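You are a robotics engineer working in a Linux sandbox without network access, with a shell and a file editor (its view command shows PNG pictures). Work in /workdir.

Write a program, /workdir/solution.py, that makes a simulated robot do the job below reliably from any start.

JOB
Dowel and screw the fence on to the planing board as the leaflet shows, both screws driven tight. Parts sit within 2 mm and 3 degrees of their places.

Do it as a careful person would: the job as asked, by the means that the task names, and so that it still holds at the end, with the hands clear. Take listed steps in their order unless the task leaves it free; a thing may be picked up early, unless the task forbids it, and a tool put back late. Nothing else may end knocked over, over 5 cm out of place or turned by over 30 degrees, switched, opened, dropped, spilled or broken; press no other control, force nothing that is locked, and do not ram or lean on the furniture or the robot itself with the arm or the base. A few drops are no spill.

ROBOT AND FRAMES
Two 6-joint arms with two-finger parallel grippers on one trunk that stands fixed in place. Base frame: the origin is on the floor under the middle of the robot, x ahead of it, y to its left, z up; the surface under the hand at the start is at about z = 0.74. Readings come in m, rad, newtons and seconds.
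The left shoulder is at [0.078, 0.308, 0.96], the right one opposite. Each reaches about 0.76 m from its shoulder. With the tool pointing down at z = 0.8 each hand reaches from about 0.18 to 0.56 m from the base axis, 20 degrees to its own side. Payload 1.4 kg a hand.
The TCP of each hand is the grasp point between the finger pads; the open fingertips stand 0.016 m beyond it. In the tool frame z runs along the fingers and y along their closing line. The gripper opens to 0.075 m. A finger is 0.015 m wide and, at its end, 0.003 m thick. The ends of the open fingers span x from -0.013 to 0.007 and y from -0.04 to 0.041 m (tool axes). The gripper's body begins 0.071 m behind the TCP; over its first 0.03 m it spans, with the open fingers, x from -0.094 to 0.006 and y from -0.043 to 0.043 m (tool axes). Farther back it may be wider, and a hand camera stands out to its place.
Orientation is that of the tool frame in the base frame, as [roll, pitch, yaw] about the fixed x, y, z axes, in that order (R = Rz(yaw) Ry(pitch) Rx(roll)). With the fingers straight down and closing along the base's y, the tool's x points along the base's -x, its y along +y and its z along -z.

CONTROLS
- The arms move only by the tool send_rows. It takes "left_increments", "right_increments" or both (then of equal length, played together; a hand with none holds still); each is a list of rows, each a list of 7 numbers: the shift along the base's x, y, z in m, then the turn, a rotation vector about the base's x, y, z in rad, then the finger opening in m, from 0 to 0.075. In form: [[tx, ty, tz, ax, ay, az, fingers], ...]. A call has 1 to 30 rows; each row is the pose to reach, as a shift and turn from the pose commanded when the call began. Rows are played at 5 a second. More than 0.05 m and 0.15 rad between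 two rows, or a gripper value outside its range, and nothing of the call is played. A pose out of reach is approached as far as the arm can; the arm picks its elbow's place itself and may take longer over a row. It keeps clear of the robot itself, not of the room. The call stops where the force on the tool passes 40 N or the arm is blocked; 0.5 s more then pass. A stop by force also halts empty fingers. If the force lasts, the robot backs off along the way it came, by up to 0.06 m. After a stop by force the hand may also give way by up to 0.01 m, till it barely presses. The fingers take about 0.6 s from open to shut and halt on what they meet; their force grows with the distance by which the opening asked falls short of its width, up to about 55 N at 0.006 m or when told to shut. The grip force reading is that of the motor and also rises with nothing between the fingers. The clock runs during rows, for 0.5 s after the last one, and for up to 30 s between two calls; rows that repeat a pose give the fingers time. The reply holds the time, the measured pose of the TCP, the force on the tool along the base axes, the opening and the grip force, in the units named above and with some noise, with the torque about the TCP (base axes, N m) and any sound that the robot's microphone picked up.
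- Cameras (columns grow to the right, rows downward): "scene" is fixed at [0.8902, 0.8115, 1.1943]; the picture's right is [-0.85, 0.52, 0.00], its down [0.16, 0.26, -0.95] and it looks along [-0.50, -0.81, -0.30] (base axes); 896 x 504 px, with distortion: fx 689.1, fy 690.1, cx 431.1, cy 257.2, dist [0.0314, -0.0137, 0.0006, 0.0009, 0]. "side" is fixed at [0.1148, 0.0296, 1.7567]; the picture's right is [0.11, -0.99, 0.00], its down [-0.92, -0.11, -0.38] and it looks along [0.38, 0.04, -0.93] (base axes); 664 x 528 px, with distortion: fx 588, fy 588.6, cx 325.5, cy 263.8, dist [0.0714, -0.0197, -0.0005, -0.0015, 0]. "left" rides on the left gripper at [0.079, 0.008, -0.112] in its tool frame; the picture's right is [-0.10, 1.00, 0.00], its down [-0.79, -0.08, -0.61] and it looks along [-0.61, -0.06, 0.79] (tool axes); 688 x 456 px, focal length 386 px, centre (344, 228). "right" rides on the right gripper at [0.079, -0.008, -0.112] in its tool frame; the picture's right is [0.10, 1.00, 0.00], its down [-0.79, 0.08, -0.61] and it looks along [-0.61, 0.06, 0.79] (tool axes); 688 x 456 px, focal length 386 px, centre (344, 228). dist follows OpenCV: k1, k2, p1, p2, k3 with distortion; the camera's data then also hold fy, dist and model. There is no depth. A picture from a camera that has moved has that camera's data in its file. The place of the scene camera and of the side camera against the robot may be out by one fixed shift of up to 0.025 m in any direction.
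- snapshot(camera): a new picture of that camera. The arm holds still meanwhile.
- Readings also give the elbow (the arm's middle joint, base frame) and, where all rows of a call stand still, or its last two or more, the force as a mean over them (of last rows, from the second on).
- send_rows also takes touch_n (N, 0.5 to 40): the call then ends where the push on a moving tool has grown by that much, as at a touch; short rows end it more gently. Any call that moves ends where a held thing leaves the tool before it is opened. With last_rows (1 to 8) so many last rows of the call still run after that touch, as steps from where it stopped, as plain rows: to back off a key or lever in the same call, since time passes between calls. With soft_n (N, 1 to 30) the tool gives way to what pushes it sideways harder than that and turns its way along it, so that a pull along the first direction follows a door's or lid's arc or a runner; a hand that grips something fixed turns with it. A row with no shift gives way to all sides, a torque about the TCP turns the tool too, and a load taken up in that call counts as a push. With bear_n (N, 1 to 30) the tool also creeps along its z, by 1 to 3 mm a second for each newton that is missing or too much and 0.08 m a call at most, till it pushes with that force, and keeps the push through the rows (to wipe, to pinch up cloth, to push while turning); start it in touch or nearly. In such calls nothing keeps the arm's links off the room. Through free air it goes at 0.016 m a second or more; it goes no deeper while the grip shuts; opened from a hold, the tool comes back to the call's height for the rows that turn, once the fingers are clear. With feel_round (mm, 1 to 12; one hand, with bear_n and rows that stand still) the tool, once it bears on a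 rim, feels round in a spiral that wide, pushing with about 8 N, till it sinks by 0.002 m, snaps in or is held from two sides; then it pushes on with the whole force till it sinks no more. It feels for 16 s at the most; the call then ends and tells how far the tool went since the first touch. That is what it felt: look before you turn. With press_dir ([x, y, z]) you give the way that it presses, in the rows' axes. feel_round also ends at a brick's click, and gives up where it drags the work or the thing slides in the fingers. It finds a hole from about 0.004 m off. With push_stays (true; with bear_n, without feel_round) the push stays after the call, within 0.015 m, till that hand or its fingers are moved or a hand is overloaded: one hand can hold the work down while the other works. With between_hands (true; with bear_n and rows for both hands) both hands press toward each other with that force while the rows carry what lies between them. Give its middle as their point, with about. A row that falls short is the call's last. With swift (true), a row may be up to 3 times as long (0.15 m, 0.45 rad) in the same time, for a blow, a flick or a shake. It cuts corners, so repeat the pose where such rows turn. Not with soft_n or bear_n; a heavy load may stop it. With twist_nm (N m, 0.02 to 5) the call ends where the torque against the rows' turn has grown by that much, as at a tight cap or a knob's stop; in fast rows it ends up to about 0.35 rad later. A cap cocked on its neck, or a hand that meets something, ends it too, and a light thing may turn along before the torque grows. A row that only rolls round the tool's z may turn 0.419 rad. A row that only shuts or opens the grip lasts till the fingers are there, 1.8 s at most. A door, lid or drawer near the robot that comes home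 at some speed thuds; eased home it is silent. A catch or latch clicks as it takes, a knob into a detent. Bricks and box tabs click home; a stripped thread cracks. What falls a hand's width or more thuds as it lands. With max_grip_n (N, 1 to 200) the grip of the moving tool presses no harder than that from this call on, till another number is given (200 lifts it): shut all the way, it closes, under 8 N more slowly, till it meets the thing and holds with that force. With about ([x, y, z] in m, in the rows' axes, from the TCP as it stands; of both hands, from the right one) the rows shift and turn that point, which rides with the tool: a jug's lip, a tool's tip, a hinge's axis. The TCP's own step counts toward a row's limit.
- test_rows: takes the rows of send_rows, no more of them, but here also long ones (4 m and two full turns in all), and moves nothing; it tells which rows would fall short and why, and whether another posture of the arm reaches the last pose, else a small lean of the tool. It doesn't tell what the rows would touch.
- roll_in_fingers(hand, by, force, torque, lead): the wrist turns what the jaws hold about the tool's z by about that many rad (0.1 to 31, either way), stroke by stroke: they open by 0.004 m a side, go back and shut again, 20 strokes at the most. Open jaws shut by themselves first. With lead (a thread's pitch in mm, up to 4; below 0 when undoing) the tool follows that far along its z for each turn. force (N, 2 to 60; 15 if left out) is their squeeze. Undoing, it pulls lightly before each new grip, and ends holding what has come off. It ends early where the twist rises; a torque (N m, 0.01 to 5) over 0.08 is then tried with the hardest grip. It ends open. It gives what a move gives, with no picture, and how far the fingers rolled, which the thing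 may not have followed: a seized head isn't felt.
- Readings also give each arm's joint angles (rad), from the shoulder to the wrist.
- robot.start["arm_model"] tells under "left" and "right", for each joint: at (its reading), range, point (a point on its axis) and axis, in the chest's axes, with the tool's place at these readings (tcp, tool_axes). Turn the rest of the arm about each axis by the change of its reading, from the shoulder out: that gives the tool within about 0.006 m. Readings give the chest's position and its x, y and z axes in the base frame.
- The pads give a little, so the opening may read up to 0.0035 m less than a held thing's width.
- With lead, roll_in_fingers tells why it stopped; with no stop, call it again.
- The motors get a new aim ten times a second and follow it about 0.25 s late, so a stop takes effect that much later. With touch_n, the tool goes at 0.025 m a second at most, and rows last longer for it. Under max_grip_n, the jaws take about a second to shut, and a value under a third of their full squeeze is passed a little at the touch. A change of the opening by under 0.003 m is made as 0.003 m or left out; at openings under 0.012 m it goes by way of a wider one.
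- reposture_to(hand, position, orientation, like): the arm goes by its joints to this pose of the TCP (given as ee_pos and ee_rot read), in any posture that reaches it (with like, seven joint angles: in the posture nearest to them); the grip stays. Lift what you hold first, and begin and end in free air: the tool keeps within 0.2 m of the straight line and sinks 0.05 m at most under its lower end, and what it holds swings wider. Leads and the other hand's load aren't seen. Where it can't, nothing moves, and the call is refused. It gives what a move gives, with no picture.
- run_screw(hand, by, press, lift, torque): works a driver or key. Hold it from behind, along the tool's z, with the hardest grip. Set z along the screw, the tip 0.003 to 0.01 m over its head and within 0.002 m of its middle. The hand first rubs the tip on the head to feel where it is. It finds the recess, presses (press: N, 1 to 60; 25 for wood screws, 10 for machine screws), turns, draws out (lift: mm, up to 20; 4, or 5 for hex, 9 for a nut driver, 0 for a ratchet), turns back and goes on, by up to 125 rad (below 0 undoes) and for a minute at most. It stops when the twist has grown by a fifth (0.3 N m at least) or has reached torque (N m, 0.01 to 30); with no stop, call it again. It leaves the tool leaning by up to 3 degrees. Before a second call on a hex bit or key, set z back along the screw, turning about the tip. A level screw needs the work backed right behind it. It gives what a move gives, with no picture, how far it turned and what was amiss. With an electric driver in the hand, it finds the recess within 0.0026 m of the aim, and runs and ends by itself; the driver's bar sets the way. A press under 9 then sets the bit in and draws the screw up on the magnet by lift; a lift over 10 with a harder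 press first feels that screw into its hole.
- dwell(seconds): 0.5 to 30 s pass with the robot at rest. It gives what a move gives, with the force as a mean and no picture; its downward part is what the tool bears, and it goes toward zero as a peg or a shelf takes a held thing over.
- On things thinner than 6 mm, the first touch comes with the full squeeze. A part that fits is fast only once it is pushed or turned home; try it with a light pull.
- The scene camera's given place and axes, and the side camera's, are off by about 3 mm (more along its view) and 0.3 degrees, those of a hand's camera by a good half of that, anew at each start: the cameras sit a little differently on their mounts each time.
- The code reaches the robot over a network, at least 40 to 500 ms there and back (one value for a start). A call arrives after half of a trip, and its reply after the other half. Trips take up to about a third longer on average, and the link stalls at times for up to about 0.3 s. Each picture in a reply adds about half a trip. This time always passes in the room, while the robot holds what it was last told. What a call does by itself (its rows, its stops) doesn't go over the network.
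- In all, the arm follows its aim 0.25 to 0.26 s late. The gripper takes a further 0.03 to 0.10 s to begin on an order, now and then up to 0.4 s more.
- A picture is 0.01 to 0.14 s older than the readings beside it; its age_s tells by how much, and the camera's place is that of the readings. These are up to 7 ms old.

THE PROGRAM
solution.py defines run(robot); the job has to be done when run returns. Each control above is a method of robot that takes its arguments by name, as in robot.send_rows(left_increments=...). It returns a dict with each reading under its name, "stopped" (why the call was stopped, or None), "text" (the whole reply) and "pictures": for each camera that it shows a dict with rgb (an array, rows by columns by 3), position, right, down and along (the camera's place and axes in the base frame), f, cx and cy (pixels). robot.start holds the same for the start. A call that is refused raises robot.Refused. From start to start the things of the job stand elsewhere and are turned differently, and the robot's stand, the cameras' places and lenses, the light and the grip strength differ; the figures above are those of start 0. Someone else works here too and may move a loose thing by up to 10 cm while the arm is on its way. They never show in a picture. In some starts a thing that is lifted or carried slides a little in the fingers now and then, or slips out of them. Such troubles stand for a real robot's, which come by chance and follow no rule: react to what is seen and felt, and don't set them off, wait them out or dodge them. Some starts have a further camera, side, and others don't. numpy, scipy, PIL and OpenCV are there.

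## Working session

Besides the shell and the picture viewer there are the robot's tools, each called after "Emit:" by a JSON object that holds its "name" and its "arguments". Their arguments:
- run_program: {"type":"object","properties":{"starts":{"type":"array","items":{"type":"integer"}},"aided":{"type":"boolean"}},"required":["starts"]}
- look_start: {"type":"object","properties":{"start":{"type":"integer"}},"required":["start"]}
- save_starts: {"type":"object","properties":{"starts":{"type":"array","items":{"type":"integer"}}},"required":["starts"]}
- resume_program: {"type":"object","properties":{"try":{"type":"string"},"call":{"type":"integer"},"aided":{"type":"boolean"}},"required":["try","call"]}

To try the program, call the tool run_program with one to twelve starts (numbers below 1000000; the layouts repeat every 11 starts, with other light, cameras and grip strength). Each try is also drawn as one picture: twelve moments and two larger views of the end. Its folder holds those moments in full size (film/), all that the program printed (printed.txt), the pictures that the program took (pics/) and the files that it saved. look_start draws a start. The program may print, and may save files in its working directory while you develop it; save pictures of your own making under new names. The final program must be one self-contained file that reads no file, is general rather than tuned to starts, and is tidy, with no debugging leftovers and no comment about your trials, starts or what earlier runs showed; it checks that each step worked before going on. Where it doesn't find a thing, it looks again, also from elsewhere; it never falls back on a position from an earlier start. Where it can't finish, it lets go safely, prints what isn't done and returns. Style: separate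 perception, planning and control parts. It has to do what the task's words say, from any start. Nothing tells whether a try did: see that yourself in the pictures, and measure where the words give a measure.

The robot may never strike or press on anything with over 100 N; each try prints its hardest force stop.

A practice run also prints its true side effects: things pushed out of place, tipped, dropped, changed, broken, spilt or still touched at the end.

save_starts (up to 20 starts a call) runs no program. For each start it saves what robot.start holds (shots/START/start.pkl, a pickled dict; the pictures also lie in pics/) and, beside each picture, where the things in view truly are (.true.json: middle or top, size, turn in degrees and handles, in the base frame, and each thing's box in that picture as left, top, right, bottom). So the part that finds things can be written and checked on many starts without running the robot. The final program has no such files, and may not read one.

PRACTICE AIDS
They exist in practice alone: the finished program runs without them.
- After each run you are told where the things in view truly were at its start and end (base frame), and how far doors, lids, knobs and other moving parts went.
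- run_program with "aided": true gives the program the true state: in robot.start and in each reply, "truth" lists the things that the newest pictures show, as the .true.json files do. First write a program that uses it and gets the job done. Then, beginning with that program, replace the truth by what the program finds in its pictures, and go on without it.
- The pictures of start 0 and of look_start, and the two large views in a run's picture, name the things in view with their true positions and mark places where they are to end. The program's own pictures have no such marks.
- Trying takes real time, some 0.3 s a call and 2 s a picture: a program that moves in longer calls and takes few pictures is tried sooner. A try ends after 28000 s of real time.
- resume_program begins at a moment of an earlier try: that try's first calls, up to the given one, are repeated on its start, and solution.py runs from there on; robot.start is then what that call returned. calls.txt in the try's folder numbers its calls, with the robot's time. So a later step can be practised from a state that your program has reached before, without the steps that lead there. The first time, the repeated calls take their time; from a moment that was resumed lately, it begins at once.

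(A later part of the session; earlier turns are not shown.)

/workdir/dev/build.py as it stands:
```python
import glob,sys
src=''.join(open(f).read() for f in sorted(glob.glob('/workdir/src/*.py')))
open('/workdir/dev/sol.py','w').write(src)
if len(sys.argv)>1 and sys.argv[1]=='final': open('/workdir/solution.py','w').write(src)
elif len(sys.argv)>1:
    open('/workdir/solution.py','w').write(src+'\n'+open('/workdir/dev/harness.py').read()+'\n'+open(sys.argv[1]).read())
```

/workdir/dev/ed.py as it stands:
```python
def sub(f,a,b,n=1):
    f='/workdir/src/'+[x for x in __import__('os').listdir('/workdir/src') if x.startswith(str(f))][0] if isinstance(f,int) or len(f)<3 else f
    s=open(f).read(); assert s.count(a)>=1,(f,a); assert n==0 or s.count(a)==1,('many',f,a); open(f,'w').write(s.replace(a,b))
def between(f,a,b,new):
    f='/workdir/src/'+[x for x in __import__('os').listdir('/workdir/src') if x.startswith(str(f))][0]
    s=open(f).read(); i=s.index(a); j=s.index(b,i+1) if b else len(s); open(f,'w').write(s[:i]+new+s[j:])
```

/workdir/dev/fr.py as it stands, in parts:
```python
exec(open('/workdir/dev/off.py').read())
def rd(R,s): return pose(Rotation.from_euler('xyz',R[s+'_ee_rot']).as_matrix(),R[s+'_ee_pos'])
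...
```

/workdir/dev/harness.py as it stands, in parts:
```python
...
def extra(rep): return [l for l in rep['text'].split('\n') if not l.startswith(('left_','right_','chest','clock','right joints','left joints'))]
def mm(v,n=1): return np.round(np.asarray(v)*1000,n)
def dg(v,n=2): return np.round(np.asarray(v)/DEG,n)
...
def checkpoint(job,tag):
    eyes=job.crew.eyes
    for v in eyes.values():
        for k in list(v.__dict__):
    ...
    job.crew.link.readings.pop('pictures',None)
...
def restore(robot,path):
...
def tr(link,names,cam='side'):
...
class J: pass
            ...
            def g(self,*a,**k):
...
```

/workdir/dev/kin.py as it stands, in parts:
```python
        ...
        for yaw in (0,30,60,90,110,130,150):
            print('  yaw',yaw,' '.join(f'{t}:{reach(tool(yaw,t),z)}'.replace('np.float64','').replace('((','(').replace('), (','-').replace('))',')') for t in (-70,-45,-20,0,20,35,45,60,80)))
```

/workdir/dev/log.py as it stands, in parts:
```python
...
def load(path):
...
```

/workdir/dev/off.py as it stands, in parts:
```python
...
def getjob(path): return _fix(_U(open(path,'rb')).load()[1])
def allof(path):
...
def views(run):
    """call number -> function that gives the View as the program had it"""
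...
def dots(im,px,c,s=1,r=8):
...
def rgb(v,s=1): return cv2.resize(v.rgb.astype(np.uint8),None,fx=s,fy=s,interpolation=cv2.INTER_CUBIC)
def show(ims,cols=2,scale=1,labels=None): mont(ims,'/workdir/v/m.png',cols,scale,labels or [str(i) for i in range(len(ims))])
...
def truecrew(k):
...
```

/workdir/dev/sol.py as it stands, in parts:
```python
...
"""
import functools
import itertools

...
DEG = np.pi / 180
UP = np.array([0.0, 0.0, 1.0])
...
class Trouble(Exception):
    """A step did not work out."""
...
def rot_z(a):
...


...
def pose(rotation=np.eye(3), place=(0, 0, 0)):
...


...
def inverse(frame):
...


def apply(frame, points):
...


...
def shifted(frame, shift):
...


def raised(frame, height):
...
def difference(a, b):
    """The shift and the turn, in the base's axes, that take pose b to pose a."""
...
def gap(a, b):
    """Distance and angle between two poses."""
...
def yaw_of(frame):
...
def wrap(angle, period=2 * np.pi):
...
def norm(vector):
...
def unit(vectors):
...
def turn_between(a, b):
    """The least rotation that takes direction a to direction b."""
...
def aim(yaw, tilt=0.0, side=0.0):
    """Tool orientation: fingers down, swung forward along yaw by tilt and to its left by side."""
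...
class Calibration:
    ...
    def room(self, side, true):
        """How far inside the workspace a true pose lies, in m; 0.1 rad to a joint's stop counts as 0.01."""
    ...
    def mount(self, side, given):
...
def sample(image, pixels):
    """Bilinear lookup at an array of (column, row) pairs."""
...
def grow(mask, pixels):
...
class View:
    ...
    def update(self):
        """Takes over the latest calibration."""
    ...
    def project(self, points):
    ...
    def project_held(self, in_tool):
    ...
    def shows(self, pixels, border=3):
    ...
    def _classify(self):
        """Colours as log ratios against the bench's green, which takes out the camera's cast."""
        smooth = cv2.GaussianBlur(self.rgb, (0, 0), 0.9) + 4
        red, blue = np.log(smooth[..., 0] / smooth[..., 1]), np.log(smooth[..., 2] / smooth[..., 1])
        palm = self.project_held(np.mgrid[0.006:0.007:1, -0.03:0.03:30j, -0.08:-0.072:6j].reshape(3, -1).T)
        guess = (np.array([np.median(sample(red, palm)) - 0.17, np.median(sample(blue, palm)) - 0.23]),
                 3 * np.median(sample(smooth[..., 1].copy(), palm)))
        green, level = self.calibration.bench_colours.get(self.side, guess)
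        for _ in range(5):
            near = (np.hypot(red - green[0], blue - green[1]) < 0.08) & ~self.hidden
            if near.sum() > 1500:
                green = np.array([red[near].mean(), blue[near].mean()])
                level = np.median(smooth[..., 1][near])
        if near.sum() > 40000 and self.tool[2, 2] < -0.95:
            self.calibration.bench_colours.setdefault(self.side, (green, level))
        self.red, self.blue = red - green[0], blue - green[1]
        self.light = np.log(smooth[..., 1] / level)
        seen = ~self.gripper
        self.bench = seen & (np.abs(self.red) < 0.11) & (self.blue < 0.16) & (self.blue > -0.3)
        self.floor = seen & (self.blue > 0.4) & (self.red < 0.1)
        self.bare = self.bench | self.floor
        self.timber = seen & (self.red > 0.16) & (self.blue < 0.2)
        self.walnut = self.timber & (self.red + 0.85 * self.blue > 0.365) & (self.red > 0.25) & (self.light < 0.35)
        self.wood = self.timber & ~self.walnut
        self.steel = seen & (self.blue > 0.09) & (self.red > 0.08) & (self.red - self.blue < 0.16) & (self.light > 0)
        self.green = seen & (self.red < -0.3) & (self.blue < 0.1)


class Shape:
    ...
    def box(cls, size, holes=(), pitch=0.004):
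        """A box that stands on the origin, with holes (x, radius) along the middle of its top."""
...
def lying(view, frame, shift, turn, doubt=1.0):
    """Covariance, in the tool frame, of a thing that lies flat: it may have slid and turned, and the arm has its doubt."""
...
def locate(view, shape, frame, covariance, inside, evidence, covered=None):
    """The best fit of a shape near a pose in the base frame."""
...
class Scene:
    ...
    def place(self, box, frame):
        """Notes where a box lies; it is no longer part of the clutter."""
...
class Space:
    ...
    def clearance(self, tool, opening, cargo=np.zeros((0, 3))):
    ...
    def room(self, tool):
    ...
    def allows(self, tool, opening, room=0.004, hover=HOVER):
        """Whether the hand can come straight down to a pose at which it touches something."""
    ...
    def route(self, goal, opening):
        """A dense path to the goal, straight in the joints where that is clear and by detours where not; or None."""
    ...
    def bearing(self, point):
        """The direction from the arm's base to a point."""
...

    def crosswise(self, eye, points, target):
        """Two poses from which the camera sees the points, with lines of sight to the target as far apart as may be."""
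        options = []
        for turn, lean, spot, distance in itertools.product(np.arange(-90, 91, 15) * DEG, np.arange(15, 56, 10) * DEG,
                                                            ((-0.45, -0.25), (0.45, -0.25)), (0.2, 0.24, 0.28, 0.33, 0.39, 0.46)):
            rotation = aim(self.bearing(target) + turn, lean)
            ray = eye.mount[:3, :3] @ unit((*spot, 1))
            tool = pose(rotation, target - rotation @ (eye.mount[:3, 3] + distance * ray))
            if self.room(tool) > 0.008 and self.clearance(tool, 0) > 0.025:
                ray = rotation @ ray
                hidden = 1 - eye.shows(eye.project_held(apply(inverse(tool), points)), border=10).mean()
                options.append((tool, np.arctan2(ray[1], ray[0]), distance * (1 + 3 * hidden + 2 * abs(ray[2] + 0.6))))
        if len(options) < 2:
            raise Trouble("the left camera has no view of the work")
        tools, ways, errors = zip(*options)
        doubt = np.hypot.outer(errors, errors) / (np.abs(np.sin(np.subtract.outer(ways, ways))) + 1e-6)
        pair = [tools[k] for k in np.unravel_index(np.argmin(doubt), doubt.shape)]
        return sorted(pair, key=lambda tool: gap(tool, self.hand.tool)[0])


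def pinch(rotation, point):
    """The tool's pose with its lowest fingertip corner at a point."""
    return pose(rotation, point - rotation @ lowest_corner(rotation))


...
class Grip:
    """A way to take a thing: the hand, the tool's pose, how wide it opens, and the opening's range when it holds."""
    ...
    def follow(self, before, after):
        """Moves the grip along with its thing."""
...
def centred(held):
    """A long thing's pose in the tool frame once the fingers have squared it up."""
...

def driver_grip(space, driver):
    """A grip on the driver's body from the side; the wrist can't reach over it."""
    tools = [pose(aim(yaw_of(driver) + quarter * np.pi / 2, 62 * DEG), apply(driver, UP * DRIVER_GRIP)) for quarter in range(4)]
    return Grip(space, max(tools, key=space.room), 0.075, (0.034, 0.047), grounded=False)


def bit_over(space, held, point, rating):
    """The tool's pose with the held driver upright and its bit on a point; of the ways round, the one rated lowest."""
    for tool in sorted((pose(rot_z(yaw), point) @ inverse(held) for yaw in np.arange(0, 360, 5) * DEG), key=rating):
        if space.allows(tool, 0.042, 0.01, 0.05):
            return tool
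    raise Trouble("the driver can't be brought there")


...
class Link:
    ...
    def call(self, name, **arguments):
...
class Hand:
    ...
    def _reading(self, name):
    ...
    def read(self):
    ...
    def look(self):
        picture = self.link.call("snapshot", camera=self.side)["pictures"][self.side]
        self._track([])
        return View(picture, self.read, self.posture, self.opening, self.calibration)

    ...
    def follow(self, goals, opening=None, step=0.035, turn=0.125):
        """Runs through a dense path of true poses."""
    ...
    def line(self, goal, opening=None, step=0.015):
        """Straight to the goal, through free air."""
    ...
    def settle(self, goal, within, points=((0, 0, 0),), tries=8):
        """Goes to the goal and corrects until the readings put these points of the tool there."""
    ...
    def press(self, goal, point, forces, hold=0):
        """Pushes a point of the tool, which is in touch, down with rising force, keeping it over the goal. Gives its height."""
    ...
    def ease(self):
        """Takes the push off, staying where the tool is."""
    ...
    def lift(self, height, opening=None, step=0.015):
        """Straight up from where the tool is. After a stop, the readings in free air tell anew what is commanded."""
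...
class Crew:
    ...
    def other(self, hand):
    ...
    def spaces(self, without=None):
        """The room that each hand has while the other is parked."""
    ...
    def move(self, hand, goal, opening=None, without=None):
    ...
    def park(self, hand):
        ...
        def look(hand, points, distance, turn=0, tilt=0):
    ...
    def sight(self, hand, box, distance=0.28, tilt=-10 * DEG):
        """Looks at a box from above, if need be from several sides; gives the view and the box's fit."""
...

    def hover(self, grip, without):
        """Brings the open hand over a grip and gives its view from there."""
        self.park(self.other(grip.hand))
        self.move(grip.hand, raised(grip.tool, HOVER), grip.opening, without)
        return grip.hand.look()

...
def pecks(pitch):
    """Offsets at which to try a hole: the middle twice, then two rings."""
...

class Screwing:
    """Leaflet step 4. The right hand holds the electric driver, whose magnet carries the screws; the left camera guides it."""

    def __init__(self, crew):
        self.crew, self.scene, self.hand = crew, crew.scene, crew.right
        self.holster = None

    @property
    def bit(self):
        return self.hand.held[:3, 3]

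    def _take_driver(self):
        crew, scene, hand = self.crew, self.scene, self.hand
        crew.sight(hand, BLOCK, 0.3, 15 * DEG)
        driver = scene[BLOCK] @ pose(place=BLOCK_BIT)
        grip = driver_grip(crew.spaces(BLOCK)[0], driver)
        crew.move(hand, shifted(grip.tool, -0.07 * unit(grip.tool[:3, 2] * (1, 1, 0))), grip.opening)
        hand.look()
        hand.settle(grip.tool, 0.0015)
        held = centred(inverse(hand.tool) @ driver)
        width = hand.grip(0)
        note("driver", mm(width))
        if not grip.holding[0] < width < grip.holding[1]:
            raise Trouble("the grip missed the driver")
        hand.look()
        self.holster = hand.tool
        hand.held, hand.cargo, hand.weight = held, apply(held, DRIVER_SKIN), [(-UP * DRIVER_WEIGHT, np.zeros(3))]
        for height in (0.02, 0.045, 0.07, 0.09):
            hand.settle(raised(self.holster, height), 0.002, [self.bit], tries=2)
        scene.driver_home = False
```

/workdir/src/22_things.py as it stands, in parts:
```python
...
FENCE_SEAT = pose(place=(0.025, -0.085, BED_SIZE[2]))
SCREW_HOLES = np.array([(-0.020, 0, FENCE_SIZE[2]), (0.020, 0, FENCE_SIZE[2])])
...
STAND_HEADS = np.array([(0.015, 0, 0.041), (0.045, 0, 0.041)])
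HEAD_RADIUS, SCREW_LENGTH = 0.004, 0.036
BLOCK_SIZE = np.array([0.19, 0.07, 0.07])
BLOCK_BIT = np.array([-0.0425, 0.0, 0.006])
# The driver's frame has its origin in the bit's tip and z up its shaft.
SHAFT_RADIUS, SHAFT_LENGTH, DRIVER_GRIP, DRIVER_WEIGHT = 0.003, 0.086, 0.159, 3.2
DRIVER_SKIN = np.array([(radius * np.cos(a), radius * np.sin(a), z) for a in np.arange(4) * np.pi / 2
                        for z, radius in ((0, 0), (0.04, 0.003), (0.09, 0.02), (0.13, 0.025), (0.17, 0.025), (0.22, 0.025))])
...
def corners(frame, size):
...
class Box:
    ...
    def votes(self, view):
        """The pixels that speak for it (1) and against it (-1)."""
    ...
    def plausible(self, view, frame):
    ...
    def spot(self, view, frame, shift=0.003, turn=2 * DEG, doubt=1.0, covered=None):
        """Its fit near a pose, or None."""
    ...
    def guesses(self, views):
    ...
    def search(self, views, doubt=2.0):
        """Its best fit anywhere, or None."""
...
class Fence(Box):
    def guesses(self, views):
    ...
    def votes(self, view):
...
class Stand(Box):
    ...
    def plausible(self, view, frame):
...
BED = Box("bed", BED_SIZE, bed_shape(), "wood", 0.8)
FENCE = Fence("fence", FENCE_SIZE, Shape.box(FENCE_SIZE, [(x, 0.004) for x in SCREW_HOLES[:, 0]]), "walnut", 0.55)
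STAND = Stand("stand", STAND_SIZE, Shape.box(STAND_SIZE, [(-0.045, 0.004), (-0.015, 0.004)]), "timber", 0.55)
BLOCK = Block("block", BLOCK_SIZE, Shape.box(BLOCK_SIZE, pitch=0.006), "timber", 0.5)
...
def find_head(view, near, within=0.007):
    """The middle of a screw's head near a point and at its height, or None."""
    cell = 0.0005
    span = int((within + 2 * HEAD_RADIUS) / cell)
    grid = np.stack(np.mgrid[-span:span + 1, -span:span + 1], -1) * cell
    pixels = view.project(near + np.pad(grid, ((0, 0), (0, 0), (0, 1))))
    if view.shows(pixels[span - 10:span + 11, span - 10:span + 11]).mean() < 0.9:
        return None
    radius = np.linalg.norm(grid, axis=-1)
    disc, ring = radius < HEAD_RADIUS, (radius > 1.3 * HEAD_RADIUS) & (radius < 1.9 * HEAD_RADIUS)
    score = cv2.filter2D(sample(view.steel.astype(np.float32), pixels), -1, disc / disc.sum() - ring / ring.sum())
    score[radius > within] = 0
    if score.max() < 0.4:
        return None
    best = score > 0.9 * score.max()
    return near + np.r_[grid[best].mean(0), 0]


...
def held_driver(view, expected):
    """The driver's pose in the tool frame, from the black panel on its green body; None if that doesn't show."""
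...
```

```bash
cd /workdir; cat >> src/22_things.py <<'E'


class Strip:
    """What a view shows beside the driver's axis, straightened: rows run up the axis, columns across it."""

    CELL = 0.0002

    def __init__(self, view, driver, low, high, half, slope=0.0):
        self.across = unit(np.cross(driver[:3, 2], driver[:3, 3] - view.camera[:3, 3]))
        self.heights = np.arange(low, high, 0.001)
        self.offsets = np.arange(-round(half / self.CELL), round(half / self.CELL) + 1) * self.CELL
        axis = driver[:3, 3] + np.outer(self.heights, driver[:3, 2] + slope * self.across)
        self.view, self.pixels = view, view.project(axis[:, None] + self.offsets[:, None] * self.across)
        self.shown = view.shows(self.pixels)

    def edges(self):
        """Evidence, from 0 to 1, of an edge that runs along the axis."""
        colour = ndimage.uniform_filter1d(np.log(sample(self.view.rgb, self.pixels) + 12), 5, axis=0)
        step = np.linalg.norm(ndimage.gaussian_filter1d(colour, 1.5, axis=1, order=1), axis=-1)
        return self.shown * step / (step + 0.015)

    def rod(self, radius):
        """For each column, the evidence that a rod of that radius stands there."""
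        edges, reach = self.edges(), round(radius / self.CELL)
        both = np.sqrt(np.roll(edges, reach, 1) * np.roll(edges, -reach, 1))
        around = np.maximum(np.roll(edges, reach + 9, 1), np.roll(edges, -reach - 9, 1))
        return (both - 0.3 * around).sum(0) / np.maximum(self.shown.sum(0), len(edges) / 2)

    def band(self, mask, radius):
        """For each column, the evidence that the mask fills that radius round it and no more."""
        cover = (sample(mask.astype(np.float32), self.pixels) * self.shown).mean(0)
        inner, outer = (2 * round(r / self.CELL) + 1 for r in (radius, radius + 0.005))
        return 2 * ndimage.uniform_filter1d(cover, inner) * inner / (outer - inner) - ndimage.uniform_filter1d(cover, outer) * outer / (outer - inner) - 1.5
E
cat > /tmp/a.py <<'E'
exec(open('/workdir/dev/off.py').read())
import time
ims=[]
for run in ('038','040'):
    V=views(f'runs/{run}_start0'); LL=load(f'runs/{run}_start0'); 
    TT={r['n']:[t for t in r['truth'] if 'shaft' in t['name']] for n,a,r in LL if n=='snapshot' and a['camera']=='scene'}
    for k in V:
        if k<390 or k in (431,436,445,450,458,464,497): continue
        v=V[k]()
        if v.side!='left': continue
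        j=min((n for n in TT if TT[n]),key=lambda n:abs(n-k-.6)); sh=TT[j][0]
        D=pose(turn_between(UP,unit(sh['axis'])),np.array(sh['pivot'])+[-.001,.0045,0])
        s=Strip(v,D,-.02,.13,.02); im=sample(v.rgb,s.pixels); im=(255*(im/255)**.6).astype(np.uint8); e=(s.edges()*255).astype(np.uint8)
        both=np.concatenate([im,np.dstack([e]*3)],0)[::-1]; both=cv2.resize(both,(100,750))
        sc=np.array([Strip(v,D,.02,.083,.02,sl).rod(.003) for sl in np.arange(-2,2.01,.25)*DEG]); sc[:,:30]=sc[:,-30:]=0
        i,c=np.unravel_index(sc.argmax(),sc.shape); o=sc.max(0).copy(); o[max(0,c-8):c+9]=0
        print(run,k,j,mm(s.offsets[c]),-2+.25*i,round(sc.max(),2),'second',round(o.max(),2),mm(s.offsets[o.argmax()]))
        both[-8:,c//2]=(255,0,0); ims.append(both)
show(ims,len(ims),.95)
E
python3 /tmp/a.py
```

```text
038 398 402 -1.6 -0.25 0.73 second 0.66 -3.4
038 401 402 -0.2 -1.25 0.61 second 0.59 -2.0
038 408 409 -1.4 -0.5 0.63 second 0.58 0.4
038 414 415 -1.2 -0.5 0.65 second 0.57 -3.0
038 421 424 -1.0 0.5 0.64 second 0.59 0.8
038 423 424 1.2 0.0 0.8 second 0.69 -0.6
038 432 433 0.8 0.5 0.79 second 0.68 2.6
040 403 407 -3.0 0.5 0.73 second 0.67 -1.2
040 406 407 -2.4 0.25 0.62 second 0.57 -0.6
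040 416 415 -0.8 -0.25 0.61 second 0.56 -2.6
040 423 425 -2.8 0.25 0.62 second 0.56 -1.0
040 466 467 0.0 -1.0 0.62 second 0.59 -2.0
040 475 478 -0.8 -0.5 0.6 second 0.55 -2.6
040 477 478 0.4 -0.25 0.79 second 0.65 -1.4
040 494 496 2.6 -0.25 0.8 second 0.69 4.4
040 500 501 0.2 0.0 0.82 second 0.65 2.0
```

View /workdir/v/m.png

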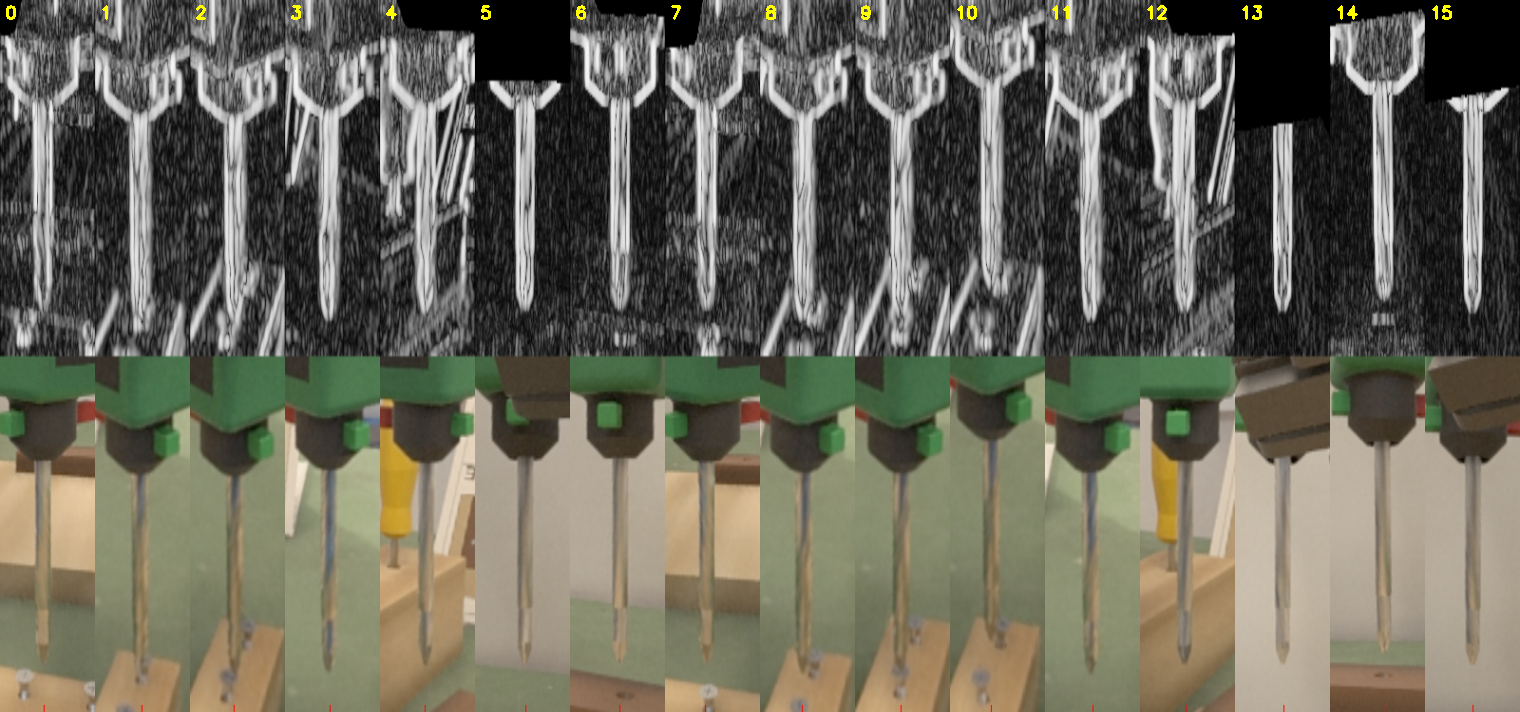

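```bash
cd /workdir; python3 - <<'E'
exec(open('/workdir/dev/ed.py').read())
between(22,'class Strip:',None,'''def across(view, point):
    """The level direction across the line of sight to a point."""
    return unit(np.cross(UP, point - view.camera[:3, 3]))


def rod_evidence(view, driver, low, high, radius, offsets):
    """For each offset across the line of sight, the evidence of a rod between two heights on the driver's axis."""
    axis = apply(driver, np.outer(np.arange(low, high, 0.001), UP))
    pixels = view.project(axis[:, None] + offsets[:, None] * across(view, driver[:3, 3]))
    shown, cell = view.shows(pixels), offsets[1] - offsets[0]
    colour = ndimage.uniform_filter1d(np.log(sample(view.rgb, pixels) + 12), 5, axis=0)
    step = np.linalg.norm(ndimage.gaussian_filter1d(colour, 0.0003 / cell, axis=1, order=1), axis=-1) / cell
    edges = shown * step / (step + 90)
    sides, beyond = ([ndimage.shift(edges, (0, sign * round(reach / cell)), order=0) for sign in (-1, 1)]
                     for reach in (radius, radius + 0.0022))
    return (np.sqrt(sides[0] * sides[1]) - 0.2 * (beyond[0] + beyond[1])).sum(0) / np.maximum(shown.sum(0), len(axis) / 2)


def find_shaft(view, driver):
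    """How far across the line of sight the bit is from where it is expected, or None. Bare steel shows by its edges."""
    offsets = np.linspace(-0.02, 0.02, 201)
    upper, middle, bit = (rod_evidence(view, driver, *part, offsets) for part in
                          ((0.045, 0.083, SHAFT_RADIUS), (0.019, 0.045, SHAFT_RADIUS), (0.006, 0.017, BIT_RADIUS)))
    whole = (0.4 * upper + 0.4 * middle + 0.2 * bit) * (np.abs(offsets) < 0.014)
    note("shaft", round(whole.max(), 2))
    if whole.max() < 0.3:
        return None
    lower = (0.15 * upper + 0.55 * middle + 0.3 * bit) * (np.abs(offsets - offsets[np.argmax(whole)]) < 0.003)
    return np.average(offsets, weights=np.maximum(lower - 0.8 * lower.max(), 0))
''')
sub(22,'SHAFT_RADIUS, SHAFT_LENGTH, DRIVER_GRIP, DRIVER_WEIGHT = 0.003, 0.086, 0.159, 3.2','SHAFT_RADIUS, BIT_RADIUS, DRIVER_GRIP, DRIVER_WEIGHT = 0.003, 0.0023, 0.159, 3.2')
E
cat > /tmp/a.py <<'E'
exec(open('/workdir/dev/off.py').read())
def note(*a): pass
ims=[]
for run in ('038','040'):
    V=views(f'runs/{run}_start0'); LL=load(f'runs/{run}_start0'); S=getjob(f'runs/{run}_start0/driver.pkl').crew.scene
    TT={r['n']:r['truth'] for n,a,r in LL if n=='snapshot' and a['camera']=='scene' and any('shaft' in t['name'] for t in r['truth'])}
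    for k in V:
        if k<390 or k in (408,416,431,445,458,497): continue
        v=V[k]()
        if v.side!='left': continue
        j=min(TT,key=lambda n:abs(n-k-.6) if k!=423 or run=='038' else abs(n-422)); T=TT[j]; sh=[t for t in T if 'shaft' in t['name']][0]
        D=pose(turn_between(UP,unit(sh['axis'])),np.array(sh['pivot'])+[-.001,.0045,0]); A=across(v,D[:3,3])
        u=find_shaft(v,D)
        if sh['pivot'][1]>0:
            t=find_head(v,apply(S[STAND],STAND_HEADS[0])); tt=np.array(min([t for t in T if 'wood screw' in t['name']],key=lambda t:t['centre'][0])['centre']); f=STAND.spot(v,S[STAND]); t2=f and apply(f.world,STAND_HEADS[0]); tt[2]=.781
        else:
            f=FENCE.spot(v,S[FENCE]); t2=t=f and apply(f.world,SCREW_HOLES[0]); tt=np.array([.4611,-.2661,.786])
        rel=lambda t: None if t is None else mm(u+A@(D[:3,3]-t)-A@(sh['pivot']-tt))
        print(run,k,mm(u),'err head',rel(t),'err box',rel(t2),f and (f.matched,f.expected))
        if t is not None and sh['pivot'][1]>0:
            p=v.project(t); x,y=np.round(p).astype(int); im=rgb(v,6); dots(im,p,(255,0,0),6,16); im2=im.copy(); im2[cv2.resize(v.steel.astype(np.uint8),None,fx=6,fy=6,interpolation=0)>0]//=2
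            ims.append(np.concatenate([i[6*y-90:6*y+90,6*x-75:6*x+75] for i in (im,im2)]))
show(ims,len(ims),.9)
E
python3 /tmp/a.py
```

```text
038 398 -2.0 err head -0.4 err box -0.4 (115, 121)
038 401 -1.2 err head None err box None None
038 414 -1.9 err head None err box None None
038 421 -0.6 err head -0.1 err box -0.1 (144, 148)
038 423 1.1 err head -0.1 err box -0.1 (129, 137)
038 432 1.2 err head -0.1 err box -0.1 (132, 137)
040 403 -2.6 err head -0.9 err box -0.9 (116, 121)
040 406 -2.2 err head None err box None None
040 423 -1.3 err head None err box None None
040 436 -0.2 err head None err box None None
040 450 -1.0 err head None err box None None
040 464 -1.2 err head None err box None None
040 466 -1.2 err head None err box None None
040 475 -1.2 err head -0.9 err box -0.9 (140, 148)
040 477 0.1 err head -0.2 err box -0.2 (130, 137)
040 494 2.6 err head 2.4 err box 2.4 (128, 137)
040 500 0.2 err head 0.3 err box 0.3 (129, 137)
```

```bash
cd /workdir; cat > /tmp/a.py <<'E'
exec(open('/workdir/dev/off.py').read())
def note(*a): pass
ims=[]
for run,ks in (('038',(398,401,414)),('039',(400,)),('040',(403,406,436,466))):
    V=views(f'runs/{run}_start0'); S=getjob(f'runs/{run}_start0/driver.pkl').crew.scene
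    for k in ks:
        v=V[k](); t=apply(S[STAND],STAND_HEADS[0]); f=locate(v,STAND.shape,S[STAND],lying(v,S[STAND],.003,2*DEG),v.timber,STAND.votes(v)); print(k,f.matched,f.expected,mm(f.world[:3,3]-S[STAND][:3,3]))
        p=v.project(t); x,y=np.round(p).astype(int); im=rgb(v,5); im2=im.copy(); im2[cv2.resize(v.steel.astype(np.uint8),None,fx=5,fy=5,interpolation=0)>0]=(0,255,255); dots(im2,v.project(apply(f.world,STAND_HEADS)),(255,0,0),5,16)
        ims.append(np.concatenate([i[5*y-120:5*y+120,5*x-95:5*x+95] for i in (im,im2)]))
        print(np.round([sample(a,v.project(apply(f.world,STAND_HEADS))) for a in (v.red,v.blue,v.light)],2).T.tolist())
show(ims,len(ims),1)
E
python3 /tmp/a.py
```

```text
398 115 121 [ 0.2 -0.6  0.2]
[[0.14000000059604645, 0.23999999463558197, 0.36000001430511475], [0.14000000059604645, 0.25, 0.2199999988079071]]
401 123 132 [-1.3 -1.3 -1.5]
[[0.15000000596046448, 0.30000001192092896, -0.23000000417232513], [0.25999999046325684, -0.019999999552965164, -0.3799999952316284]]
414 120 132 [-1.2 -1.1 -1.7]
[[0.14000000059604645, 0.30000001192092896, -0.1599999964237213], [0.15000000596046448, 0.27000001072883606, -0.12999999523162842]]
400 130 132 [-1.9 -0.1 -0.8]
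[[0.1599999964237213, 0.25, -0.05999999865889549], [0.18000000715255737, 0.2199999988079071, -0.12999999523162842]]
403 116 121 [ 0.1 -0.8  0.1]
[[0.15000000596046448, 0.23999999463558197, 0.28999999165534973], [0.14000000059604645, 0.23999999463558197, 0.2199999988079071]]
406 117 132 [-1.1 -1.4 -1.8]
[[0.12999999523162842, 0.30000001192092896, -0.17000000178813934], [0.15000000596046448, 0.25999999046325684, -0.20999999344348907]]
436 125 132 [-0.1 -0.5 -1.5]
[[0.1599999964237213, 0.27000001072883606, -0.1899999976158142], [0.23999999463558197, 0.03999999910593033, -0.4399999976158142]]
466 122 132 [-0.9 -0.7 -1.5]
[[0.1899999976158142, 0.23000000417232513, -0.11999999731779099], [0.12999999523162842, 0.30000001192092896, -0.18000000715255737]]
```

View /workdir/v/m.png

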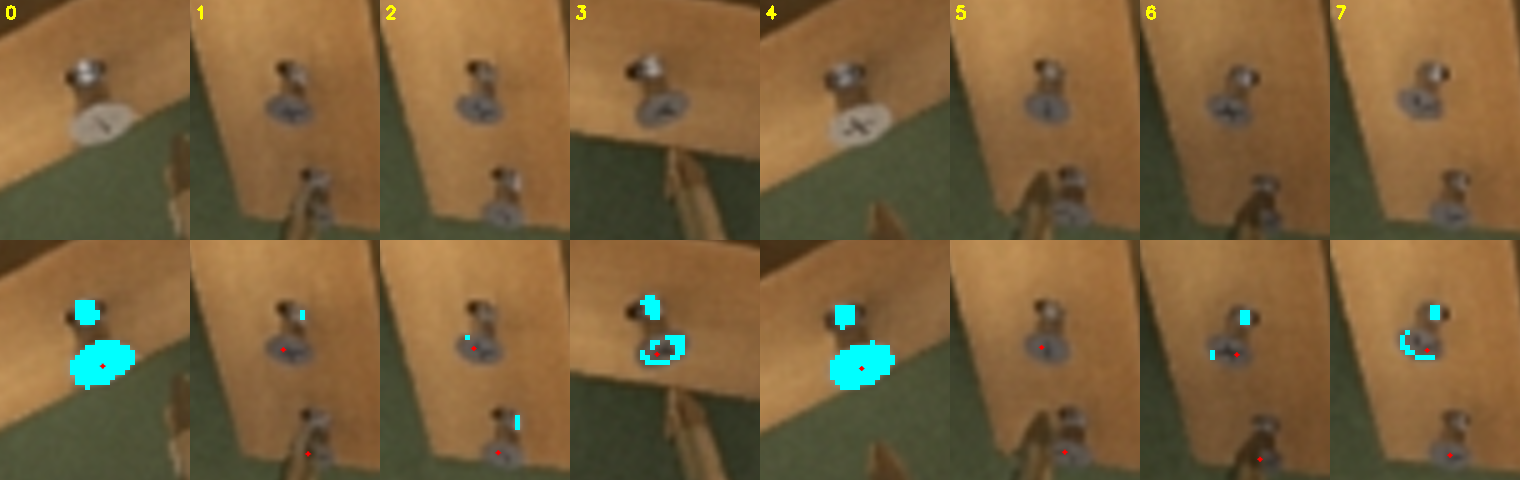

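```bash
cd /workdir; python3 - <<'E'
exec(open('/workdir/dev/ed.py').read())
sub(20,"""        self.steel = seen & (self.blue > 0.09) & (self.red > 0.08) & (self.red - self.blue < 0.16) & (self.light > 0)
""","""        self.steel = seen & (self.blue > 0.09) & (self.red > 0.05) & (self.red - self.blue < 0.16) & (self.light > -0.55)
""")
sub(22,"""    score = cv2.filter2D(sample(view.steel.astype(np.float32), pixels), -1, disc / disc.sum() - ring / ring.sum())
""","""    grey = sample(grow(view.steel, 1) * np.clip((view.blue - 0.02) / 0.18, 0, 1), pixels)
    score = cv2.filter2D(grey, -1, disc / disc.sum() - ring / ring.sum())
""")
E
cat > /tmp/a.py <<'E'
exec(open('/workdir/dev/off.py').read())
def note(*a): pass
import os
seen=set()
for run in sorted(glob.glob('runs/0[1-3]*'))[::-1]:
    k=run.split('start')[1]
    if k in seen or not os.path.exists(run+'/views.pkl'): continue
    V=views(run); ks=[n for n in V if 4<n<36]
    if len(ks)<9: continue
    seen.add(k); D=allof(run+'/views.pkl'); terms=[d for d in D if d['n']<40][-1]['terms']
    vs=[V[n]() for n in ks]
    for v in vs: v.calibration.terms=terms; v.update()
    f=STAND.search(vs); T=truecrew(int(k)%11).scene[STAND]
    G=STAND.guesses(vs); ok=[g for g in G if any(STAND.plausible(v,g) for v in vs)]
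    print(run,len(vs),f and (mm(f.world[:2,3]-T[:2,3]),dg(wrap(yaw_of(f.world)-yaw_of(T))),f.matched,f.expected),[tuple(mm(g[:2,3]-T[:2,3],0)) for g in ok][:8],flush=True)
E
python3 /tmp/a.py | sed 's/np.float64//g'
```

```text
runs/037_start0 13 (array([-3.5,  4.8]), (0.25), 115, 116) [((-4.0), (6.0))]
```

```bash
cd /workdir; python3 - <<'E'
exec(open('/workdir/dev/ed.py').read())
between(30,'    def crosswise(self','def pinch(','''    def outlooks(self, eye, points, target):
        """Poses from which the camera sees the points from the side."""
        found = []
        for turn, lean, spot, distance in itertools.product(np.arange(-90, 91, 15) * DEG, np.arange(15, 56, 10) * DEG,
                                                            ((-0.45, -0.25), (0.45, -0.25)), (0.17, 0.2, 0.24, 0.28, 0.33, 0.39, 0.46)):
            rotation = aim(self.bearing(target) + turn, lean)
            ray = eye.mount[:3, :3] @ unit((*spot, 1))
            tool = pose(rotation, target - rotation @ (eye.mount[:3, 3] + distance * ray))
            if self.room(tool) > 0.008 and self.clearance(tool, 0) > 0.025:
                ray = rotation @ ray
                hidden = 1 - eye.shows(eye.project_held(apply(inverse(tool), points)), border=10).mean()
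                found.append(Outlook(tool, np.arctan2(ray[1], ray[0]), distance * (1 + 3 * hidden + 2 * abs(ray[2] + 0.6))))
        return found


Outlook = collections.namedtuple("Outlook", "tool way error")


def best_outlook(outlooks, partners):
    """The outlook that fixes a point best together with one of the partners."""
    (_, ways, errors), (_, other_ways, other_errors) = zip(*outlooks), zip(*partners)
    doubt = np.hypot.outer(errors, other_errors) / (np.abs(np.sin(np.subtract.outer(ways, other_ways))) + 1e-6)
    return outlooks[np.argmin(doubt.min(1) - 0.01 * np.array(errors))]


''')
sub(0,'import functools\n','import collections\nimport functools\n') if 0 else sub('00','import functools\n','import collections\nimport functools\n')
between(30,'def driver_grip','def bit_over','''def driver_grip(space, driver):
    """A grip on the driver's body from the side, since the wrist can't reach over it."""
    tool = pose(aim(yaw_of(driver), 62 * DEG), apply(driver, UP * DRIVER_GRIP))
    return Grip(space, tool, 0.075, (0.034, 0.047), grounded=False)


''')
between(30,'def bit_over',None,'''def bit_over(space, held, point, turn):
    """The tool's pose with the held driver upright and its bit on a point, the fingers turned from the arm by about that much."""
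    tools = [pose(rot_z(yaw), point) @ inverse(held) for yaw in np.arange(0, 360, 5) * DEG]
    for tool in sorted(tools, key=lambda tool: abs(space.turn(tool) - turn)):
        if space.allows(tool, 0.042, 0.01, 0.05):
            return tool
    raise Trouble("the driver can't be brought there")


def upright(tool, held, point):
    """The pose nearest to the tool's that has the held driver upright and its bit on a point."""
    rotation = turn_between(tool[:3, :3] @ held[:3, 2], UP) @ tool[:3, :3]
    return pose(rotation, point - rotation @ held[:3, 3])
''')
sub(45,'''    def hover(self''','''    def measure_twice(self, points, target, measure):
        """What a measure gives in two views of the left camera, whose lines of sight to the target lie well apart."""
        space, used, results = self.space(self.left), [], []
        outlooks = space.outlooks(self.eyes["left"], points, target)
        for _ in range(7):
            if not outlooks:
                break
            outlook = best_outlook(outlooks, used or outlooks)
            outlooks = [other for other in outlooks if gap(other.tool, outlook.tool)[0] > 0.05]
            path = space.route(outlook.tool, 0)
            if path is not None:
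                self.left.follow(path, 0)
                result = measure(self.left.look())
                note("outlook", dg(outlook.way, 0), round(outlook.error, 2), result is not None)
                if result is not None:
                    used.append(outlook)
                    results.append(result)
            if len(results) == 2:
                return results
        raise Trouble("the left camera doesn't find the work")

    def hover(self''')
between(50,'class Screwing',None,'''class Screwing:
    """Leaflet step 4. The right hand holds the electric driver, whose magnet carries the screws; the left camera guides it."""

    def __init__(self, crew):
        self.crew, self.scene, self.hand = crew, crew.scene, crew.right
        self.holster = None
        self.loaded = False

    @property
    def bit(self):
        return self.hand.held[:3, 3]

    @property
    def driver(self):
        return self.hand.tool @ self.hand.held

    def _hold(self, held):
        skin = np.r_[DRIVER_SKIN, [-UP * SCREW_BELOW * self.loaded]]
        self.hand.held, self.hand.cargo = held, apply(held, skin)

    def _slid(self):
        """Looks at how the driver sits in the fingers, and tells whether that has changed."""
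        fit = held_driver(self.hand.look(), self.hand.held)
        if fit is None:
            raise Trouble("the driver doesn't sit in the fingers")
        slid = gap(fit.in_tool, self.hand.held)[0] > 0.0012
        note("in hand", mm(fit.in_tool[:3, 3] - self.bit), mm(apply(inverse(fit.in_tool), np.zeros(3))))
        if slid:
            self._hold(fit.in_tool)
        return slid

    def _hover(self, point, within):
        """Brings the bit of the upright driver to a point, and gives the tool's pose for that."""
        for _ in range(4):
            goal = upright(self.hand.tool, self.hand.held, point)
            self.hand.settle(goal, within, [self.bit])
            if not self._slid():
                return goal
        raise Trouble("the driver keeps sliding in the fingers")

    def _carry(self, point, turn):
        """Carries the bit to a point, high enough on the way for the driver to slide a little."""
        crew, hand = self.crew, self.hand
        crew.park(crew.left)
        self._slid()
        crew.move(hand, raised(bit_over(crew.spaces()[0], hand.held, point, turn), 0.025))
        self._slid()
        self._hover(point, 0.002)

    def _aim(self, box, spot, refine=lambda view, point: point):
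        """Where the bit has to be, by the right arm's reckoning, to stand over a spot of a box."""
        frame, driver = self.scene[box], self.driver
        target = apply(frame, spot)

        def measure(view):
            fit, offset = box.spot(view, frame), find_shaft(view, driver)
            seen = refine(view, apply(fit.world, spot)) if fit and offset is not None else None
            if seen is None:
                return None
            way = across(view, driver[:3, 3])
            return np.r_[way[:2], way @ (seen - target) - offset]

        points = np.r_[corners(frame, box.size), apply(driver, np.outer(np.linspace(-0.02, 0.06, 12), UP))]
        rows = np.r_[self.crew.measure_twice(points, target, measure), 0.06 * np.eye(2, 3)]
        shift = np.linalg.lstsq(rows[:, :2], rows[:, 2], rcond=None)[0]
        note("aim", mm(shift))
        return target + np.r_[shift, 0]

    def _take_driver(self):
        crew, scene, hand = self.crew, self.scene, self.hand
        crew.sight(hand, BLOCK, 0.3, 15 * DEG)
        driver = scene[BLOCK] @ pose(place=BLOCK_BIT)
        grip = driver_grip(crew.spaces(BLOCK)[0], driver)
        crew.move(hand, shifted(grip.tool, -0.07 * driver[:3, 0]), grip.opening)
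        view = hand.look()
        fit = held_driver(view, inverse(view.tool) @ driver)
        if fit is None:
            raise Trouble("the driver is not in its block")
        grip.tool = shifted(grip.tool, apply(fit.world, UP * DRIVER_GRIP) - grip.tool[:3, 3])
        hand.settle(grip.tool, 0.001)
        held = centred(inverse(hand.tool) @ fit.world)
        if not grip.holding[0] < hand.grip(0) < grip.holding[1]:
            raise Trouble("the grip missed the driver")
        self._hold(held)
        self._slid()
        self.holster = self.driver
        hand.weight = [(-UP * DRIVER_WEIGHT, np.zeros(3))]
        self._rise(self.holster[:3, 3], (0.02, 0.045, 0.07, 0.095))
        scene.driver_home = False

    def _rise(self, point, heights):
        """Leads the bit along the vertical through a point."""
        goal = upright(self.hand.tool, self.hand.held, point)
        for height in heights:
            self.hand.settle(raised(goal, height), 0.0012, [self.bit], tries=2)

    def _pick(self, slot):
        crew, scene, hand = self.crew, self.scene, self.hand
        head = apply(scene[STAND], STAND_HEADS[slot])
        self._carry(head + UP * 0.018, 0)
        for attempt, offset in enumerate(pecks(0.0013)[:9]):
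            if attempt % 3 < 2:
                head = self._aim(STAND, STAND_HEADS[slot], lambda view, point: find_head(view, point, 0.003))
            goal = raised(self._hover(head + offset + UP * 0.006, 0.0008), -0.006)
            report(self, "above", goal)
            hand.line(raised(goal, -0.003), step=0.004)
            report(self, "down", goal)
            hand.press(goal, self.bit, [4])
            report(self, "press", goal)
            hand.ease()
            self._rise(apply(hand.tool, self.bit), (0.006, 0.016, 0.03, 0.048))
            self._slid()
            view = crew.left.look()
            sh, sc = report(self, "up", goal)
            if sc["centre"][2] > 0.78:
                self.loaded = True
                self._hold(hand.held)
                return
            self._hover(head + UP * 0.018, 0.002)
        raise Trouble("the bit doesn't take up the screw")

    def _insert(self, hole):
        mouth = apply(self.scene[FENCE], SCREW_HOLES[hole])
        self._carry(mouth + UP * (SCREW_BELOW + 0.012), 70 * DEG)
        mouth = self._aim(FENCE, SCREW_HOLES[hole])
        goal = self._hover(mouth + UP * (SCREW_BELOW + 0.006), 0.001)
        report(self, "above", goal)
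        self._rise(mouth + UP * SCREW_BELOW, (-0.004, -0.012, -0.02, -0.026))
        report(self, "in", goal)
        return mouth
''')
sub(22,'HEAD_RADIUS, SCREW_LENGTH = 0.004, 0.036','HEAD_RADIUS, SCREW_BELOW = 0.004, 0.034')
E
cat >> dev/harness.py <<'E'
def truth(self):
    T=self.crew.link.call('snapshot',camera='scene')['truth']
    return T,[t for t in T if 'shaft' in t['name']][0]
def report(self,tag,goal):
    hand=self.hand; T,sh=truth(self)
    sc=min([t for t in T if 'wood screw' in t['name']] or [dict(centre=[0,0,0],yaw=0,tilt=0)],key=lambda t:norm(np.subtract(t['centre'],sh['pivot'])))
    note(tag,mm(apply(hand.tool,self.bit)-apply(goal,self.bit)),dg(difference(hand.tool,goal)[3:],1),'F',hand._reading('ft_force')[2],hand._reading('moment'),'| sh',mm(sh['pivot'],0),sh['axis'][:2],sh['now'],'| sc',mm(sc['centre'],0),sc['yaw'],sc['tilt'],[l for l in extra(self.crew.link.readings) if 'so far' not in l and 'snap' not in l][:0])
    return sh,sc
E
cat > dev/e16.py <<'E'
@guarded
def run(robot):
    job=restore(robot,'/workdir/runs/037_start0/fence.pkl'); crew=job.crew; scene=crew.scene; hand=crew.right; left=crew.left
    scene.place(FENCE,scene[BED]@FENCE_SEAT); hand.adrift=True; hand.lift(.01)
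    job.S=S=Screwing(crew); S._take_driver(); checkpoint(job,'driver')
    S._pick(0); checkpoint(job,'screw')
    job.mouth=S._insert(0); left.look(); checkpoint(job,'inhole')
    for F in (2,4,6,8,10,12,14,16,18,20,20,22,22,24,24):
        goal=upright(hand.tool,hand.held,apply(hand.tool,S.bit))
        hand.press(goal,S.bit,[F]); heard=extra({'text':hand.heard}); sh,sc=report(S,F,goal); note(heard)
        if norm(np.subtract(sh['pivot'],sc['centre'])[:2])>.006: break
    left.look(); hand.lift(.03); left.look(); tr(crew.link,['shaft','wood screw','fence'],'scene'); checkpoint(job,'driven')
E
python3 dev/build.py dev/e16.py
```

```text
(no output)
```

Emit:
{"name": "resume_program", "arguments": {"try": "037_start0", "call": 379, "aided": true}}

```text
start 0: the program ran to its end; ended at 944 s after 227 calls; force stops 0; side effects: planing tools power is still touched; picture: runs/041_start0/film.png
truly, at the start (base frame, m): rebated birch bed middle [0.449, -0.182, 0.752], turned 95.0 degrees; walnut fence middle [0.638, 0.02, 0.751], turned -179.0 degrees; wooden dowel middle [0.609, -0.084, 0.744], turned 139.0 degrees; wooden dowel middle [0.605, 0.083, 0.744], turned 42.0 degrees; wood screw middle [0.443, 0.083, 0.763], turned 11.0 degrees; wood screw middle [0.473, 0.088, 0.763], turned 11.0 degrees; walnut peg middle [0.405, 0.321, 0.765], turned 90.0 degrees; walnut peg middle [0.405, 0.289, 0.765], turned 90.0 degrees; walnut peg middle [0.405, 0.257, 0.765], turned 90.0 degrees; peg block middle [0.405, 0.273, 0.751], turned -90.0 degrees; electric cross screwdriver middle [0.567, -0.371, 0.899], turned 0.0 degrees; walnut peg middle [0.405, 0.225, 0.765], turned 90.0 degrees; way bar (green end pushed in: it drives in; red: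 o middle [0.567, -0.376, 0.848], slid to 0.005 (shut -0.005, open 0.005); electric cross screwdriver shaft middle [0.567, -0.37, 0.795], turned to 0.0 degrees (shut 0.0, open 360.0); cross screwdriver middle [0.651, -0.37, 0.841], turned 0.0 degrees; tool block middle [0.61, -0.37, 0.775], turned 0.0 degrees
truly, at the end (base frame, m): rebated birch bed middle [0.448, -0.181, 0.752], turned 96.0 degrees; walnut fence middle [0.481, -0.264, 0.775], turned -174.0 degrees; wood screw middle [0.461, -0.266, 0.768], turned -106.0 degrees; wood screw middle [0.476, 0.098, 0.763], turned 16.0 degrees; electric cross screwdriver middle [0.462, -0.266, 0.957], turned 81.0 degrees; way bar (green end pushed in: it drives in; red: o middle [0.467, -0.266, 0.907], slid to 0.005 (shut -0.005, open 0.005); electric cross screwdriver shaft middle [0.463, -0.265, 0.853], turned to -2349.7 degrees (shut 0.0, open 360.0); cross screwdriver middle [0.651, -0.37, 0.841], turned 0.0 degrees; tool block middle [0.61, -0.37, 0.775], turned 0.0 degrees; screw stand middle [0.433, 0.086, 0.756], turned 16.0 degrees; slotted stile middle [0.525, 0.16, 0.756], turned 1.0 degrees; walnut peg middle [0.405, 0.225, 0.765], turned 90.0 degrees; planing board leaflet middle [0.857, -0.189, 0.873], turned -93.0 degrees; walnut peg middle [0.405, 0.257, 0.765], turned 90.0 degrees; peg block middle [0.405, 0.273, 0.751], turned -90.0 degrees
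truly, parts that move: way bar (green end pushed in: it drives in; red: o slides from -5 (shut) to 5 (open) mm: 5 at the start, 5 to 5 on the way, 5 at the end; electric cross screwdriver shaft turns from 0 (shut) to 360 (open) degrees: 0 at the start, -2349.7 to 0.8 on the way, -2349.7 at the end
```

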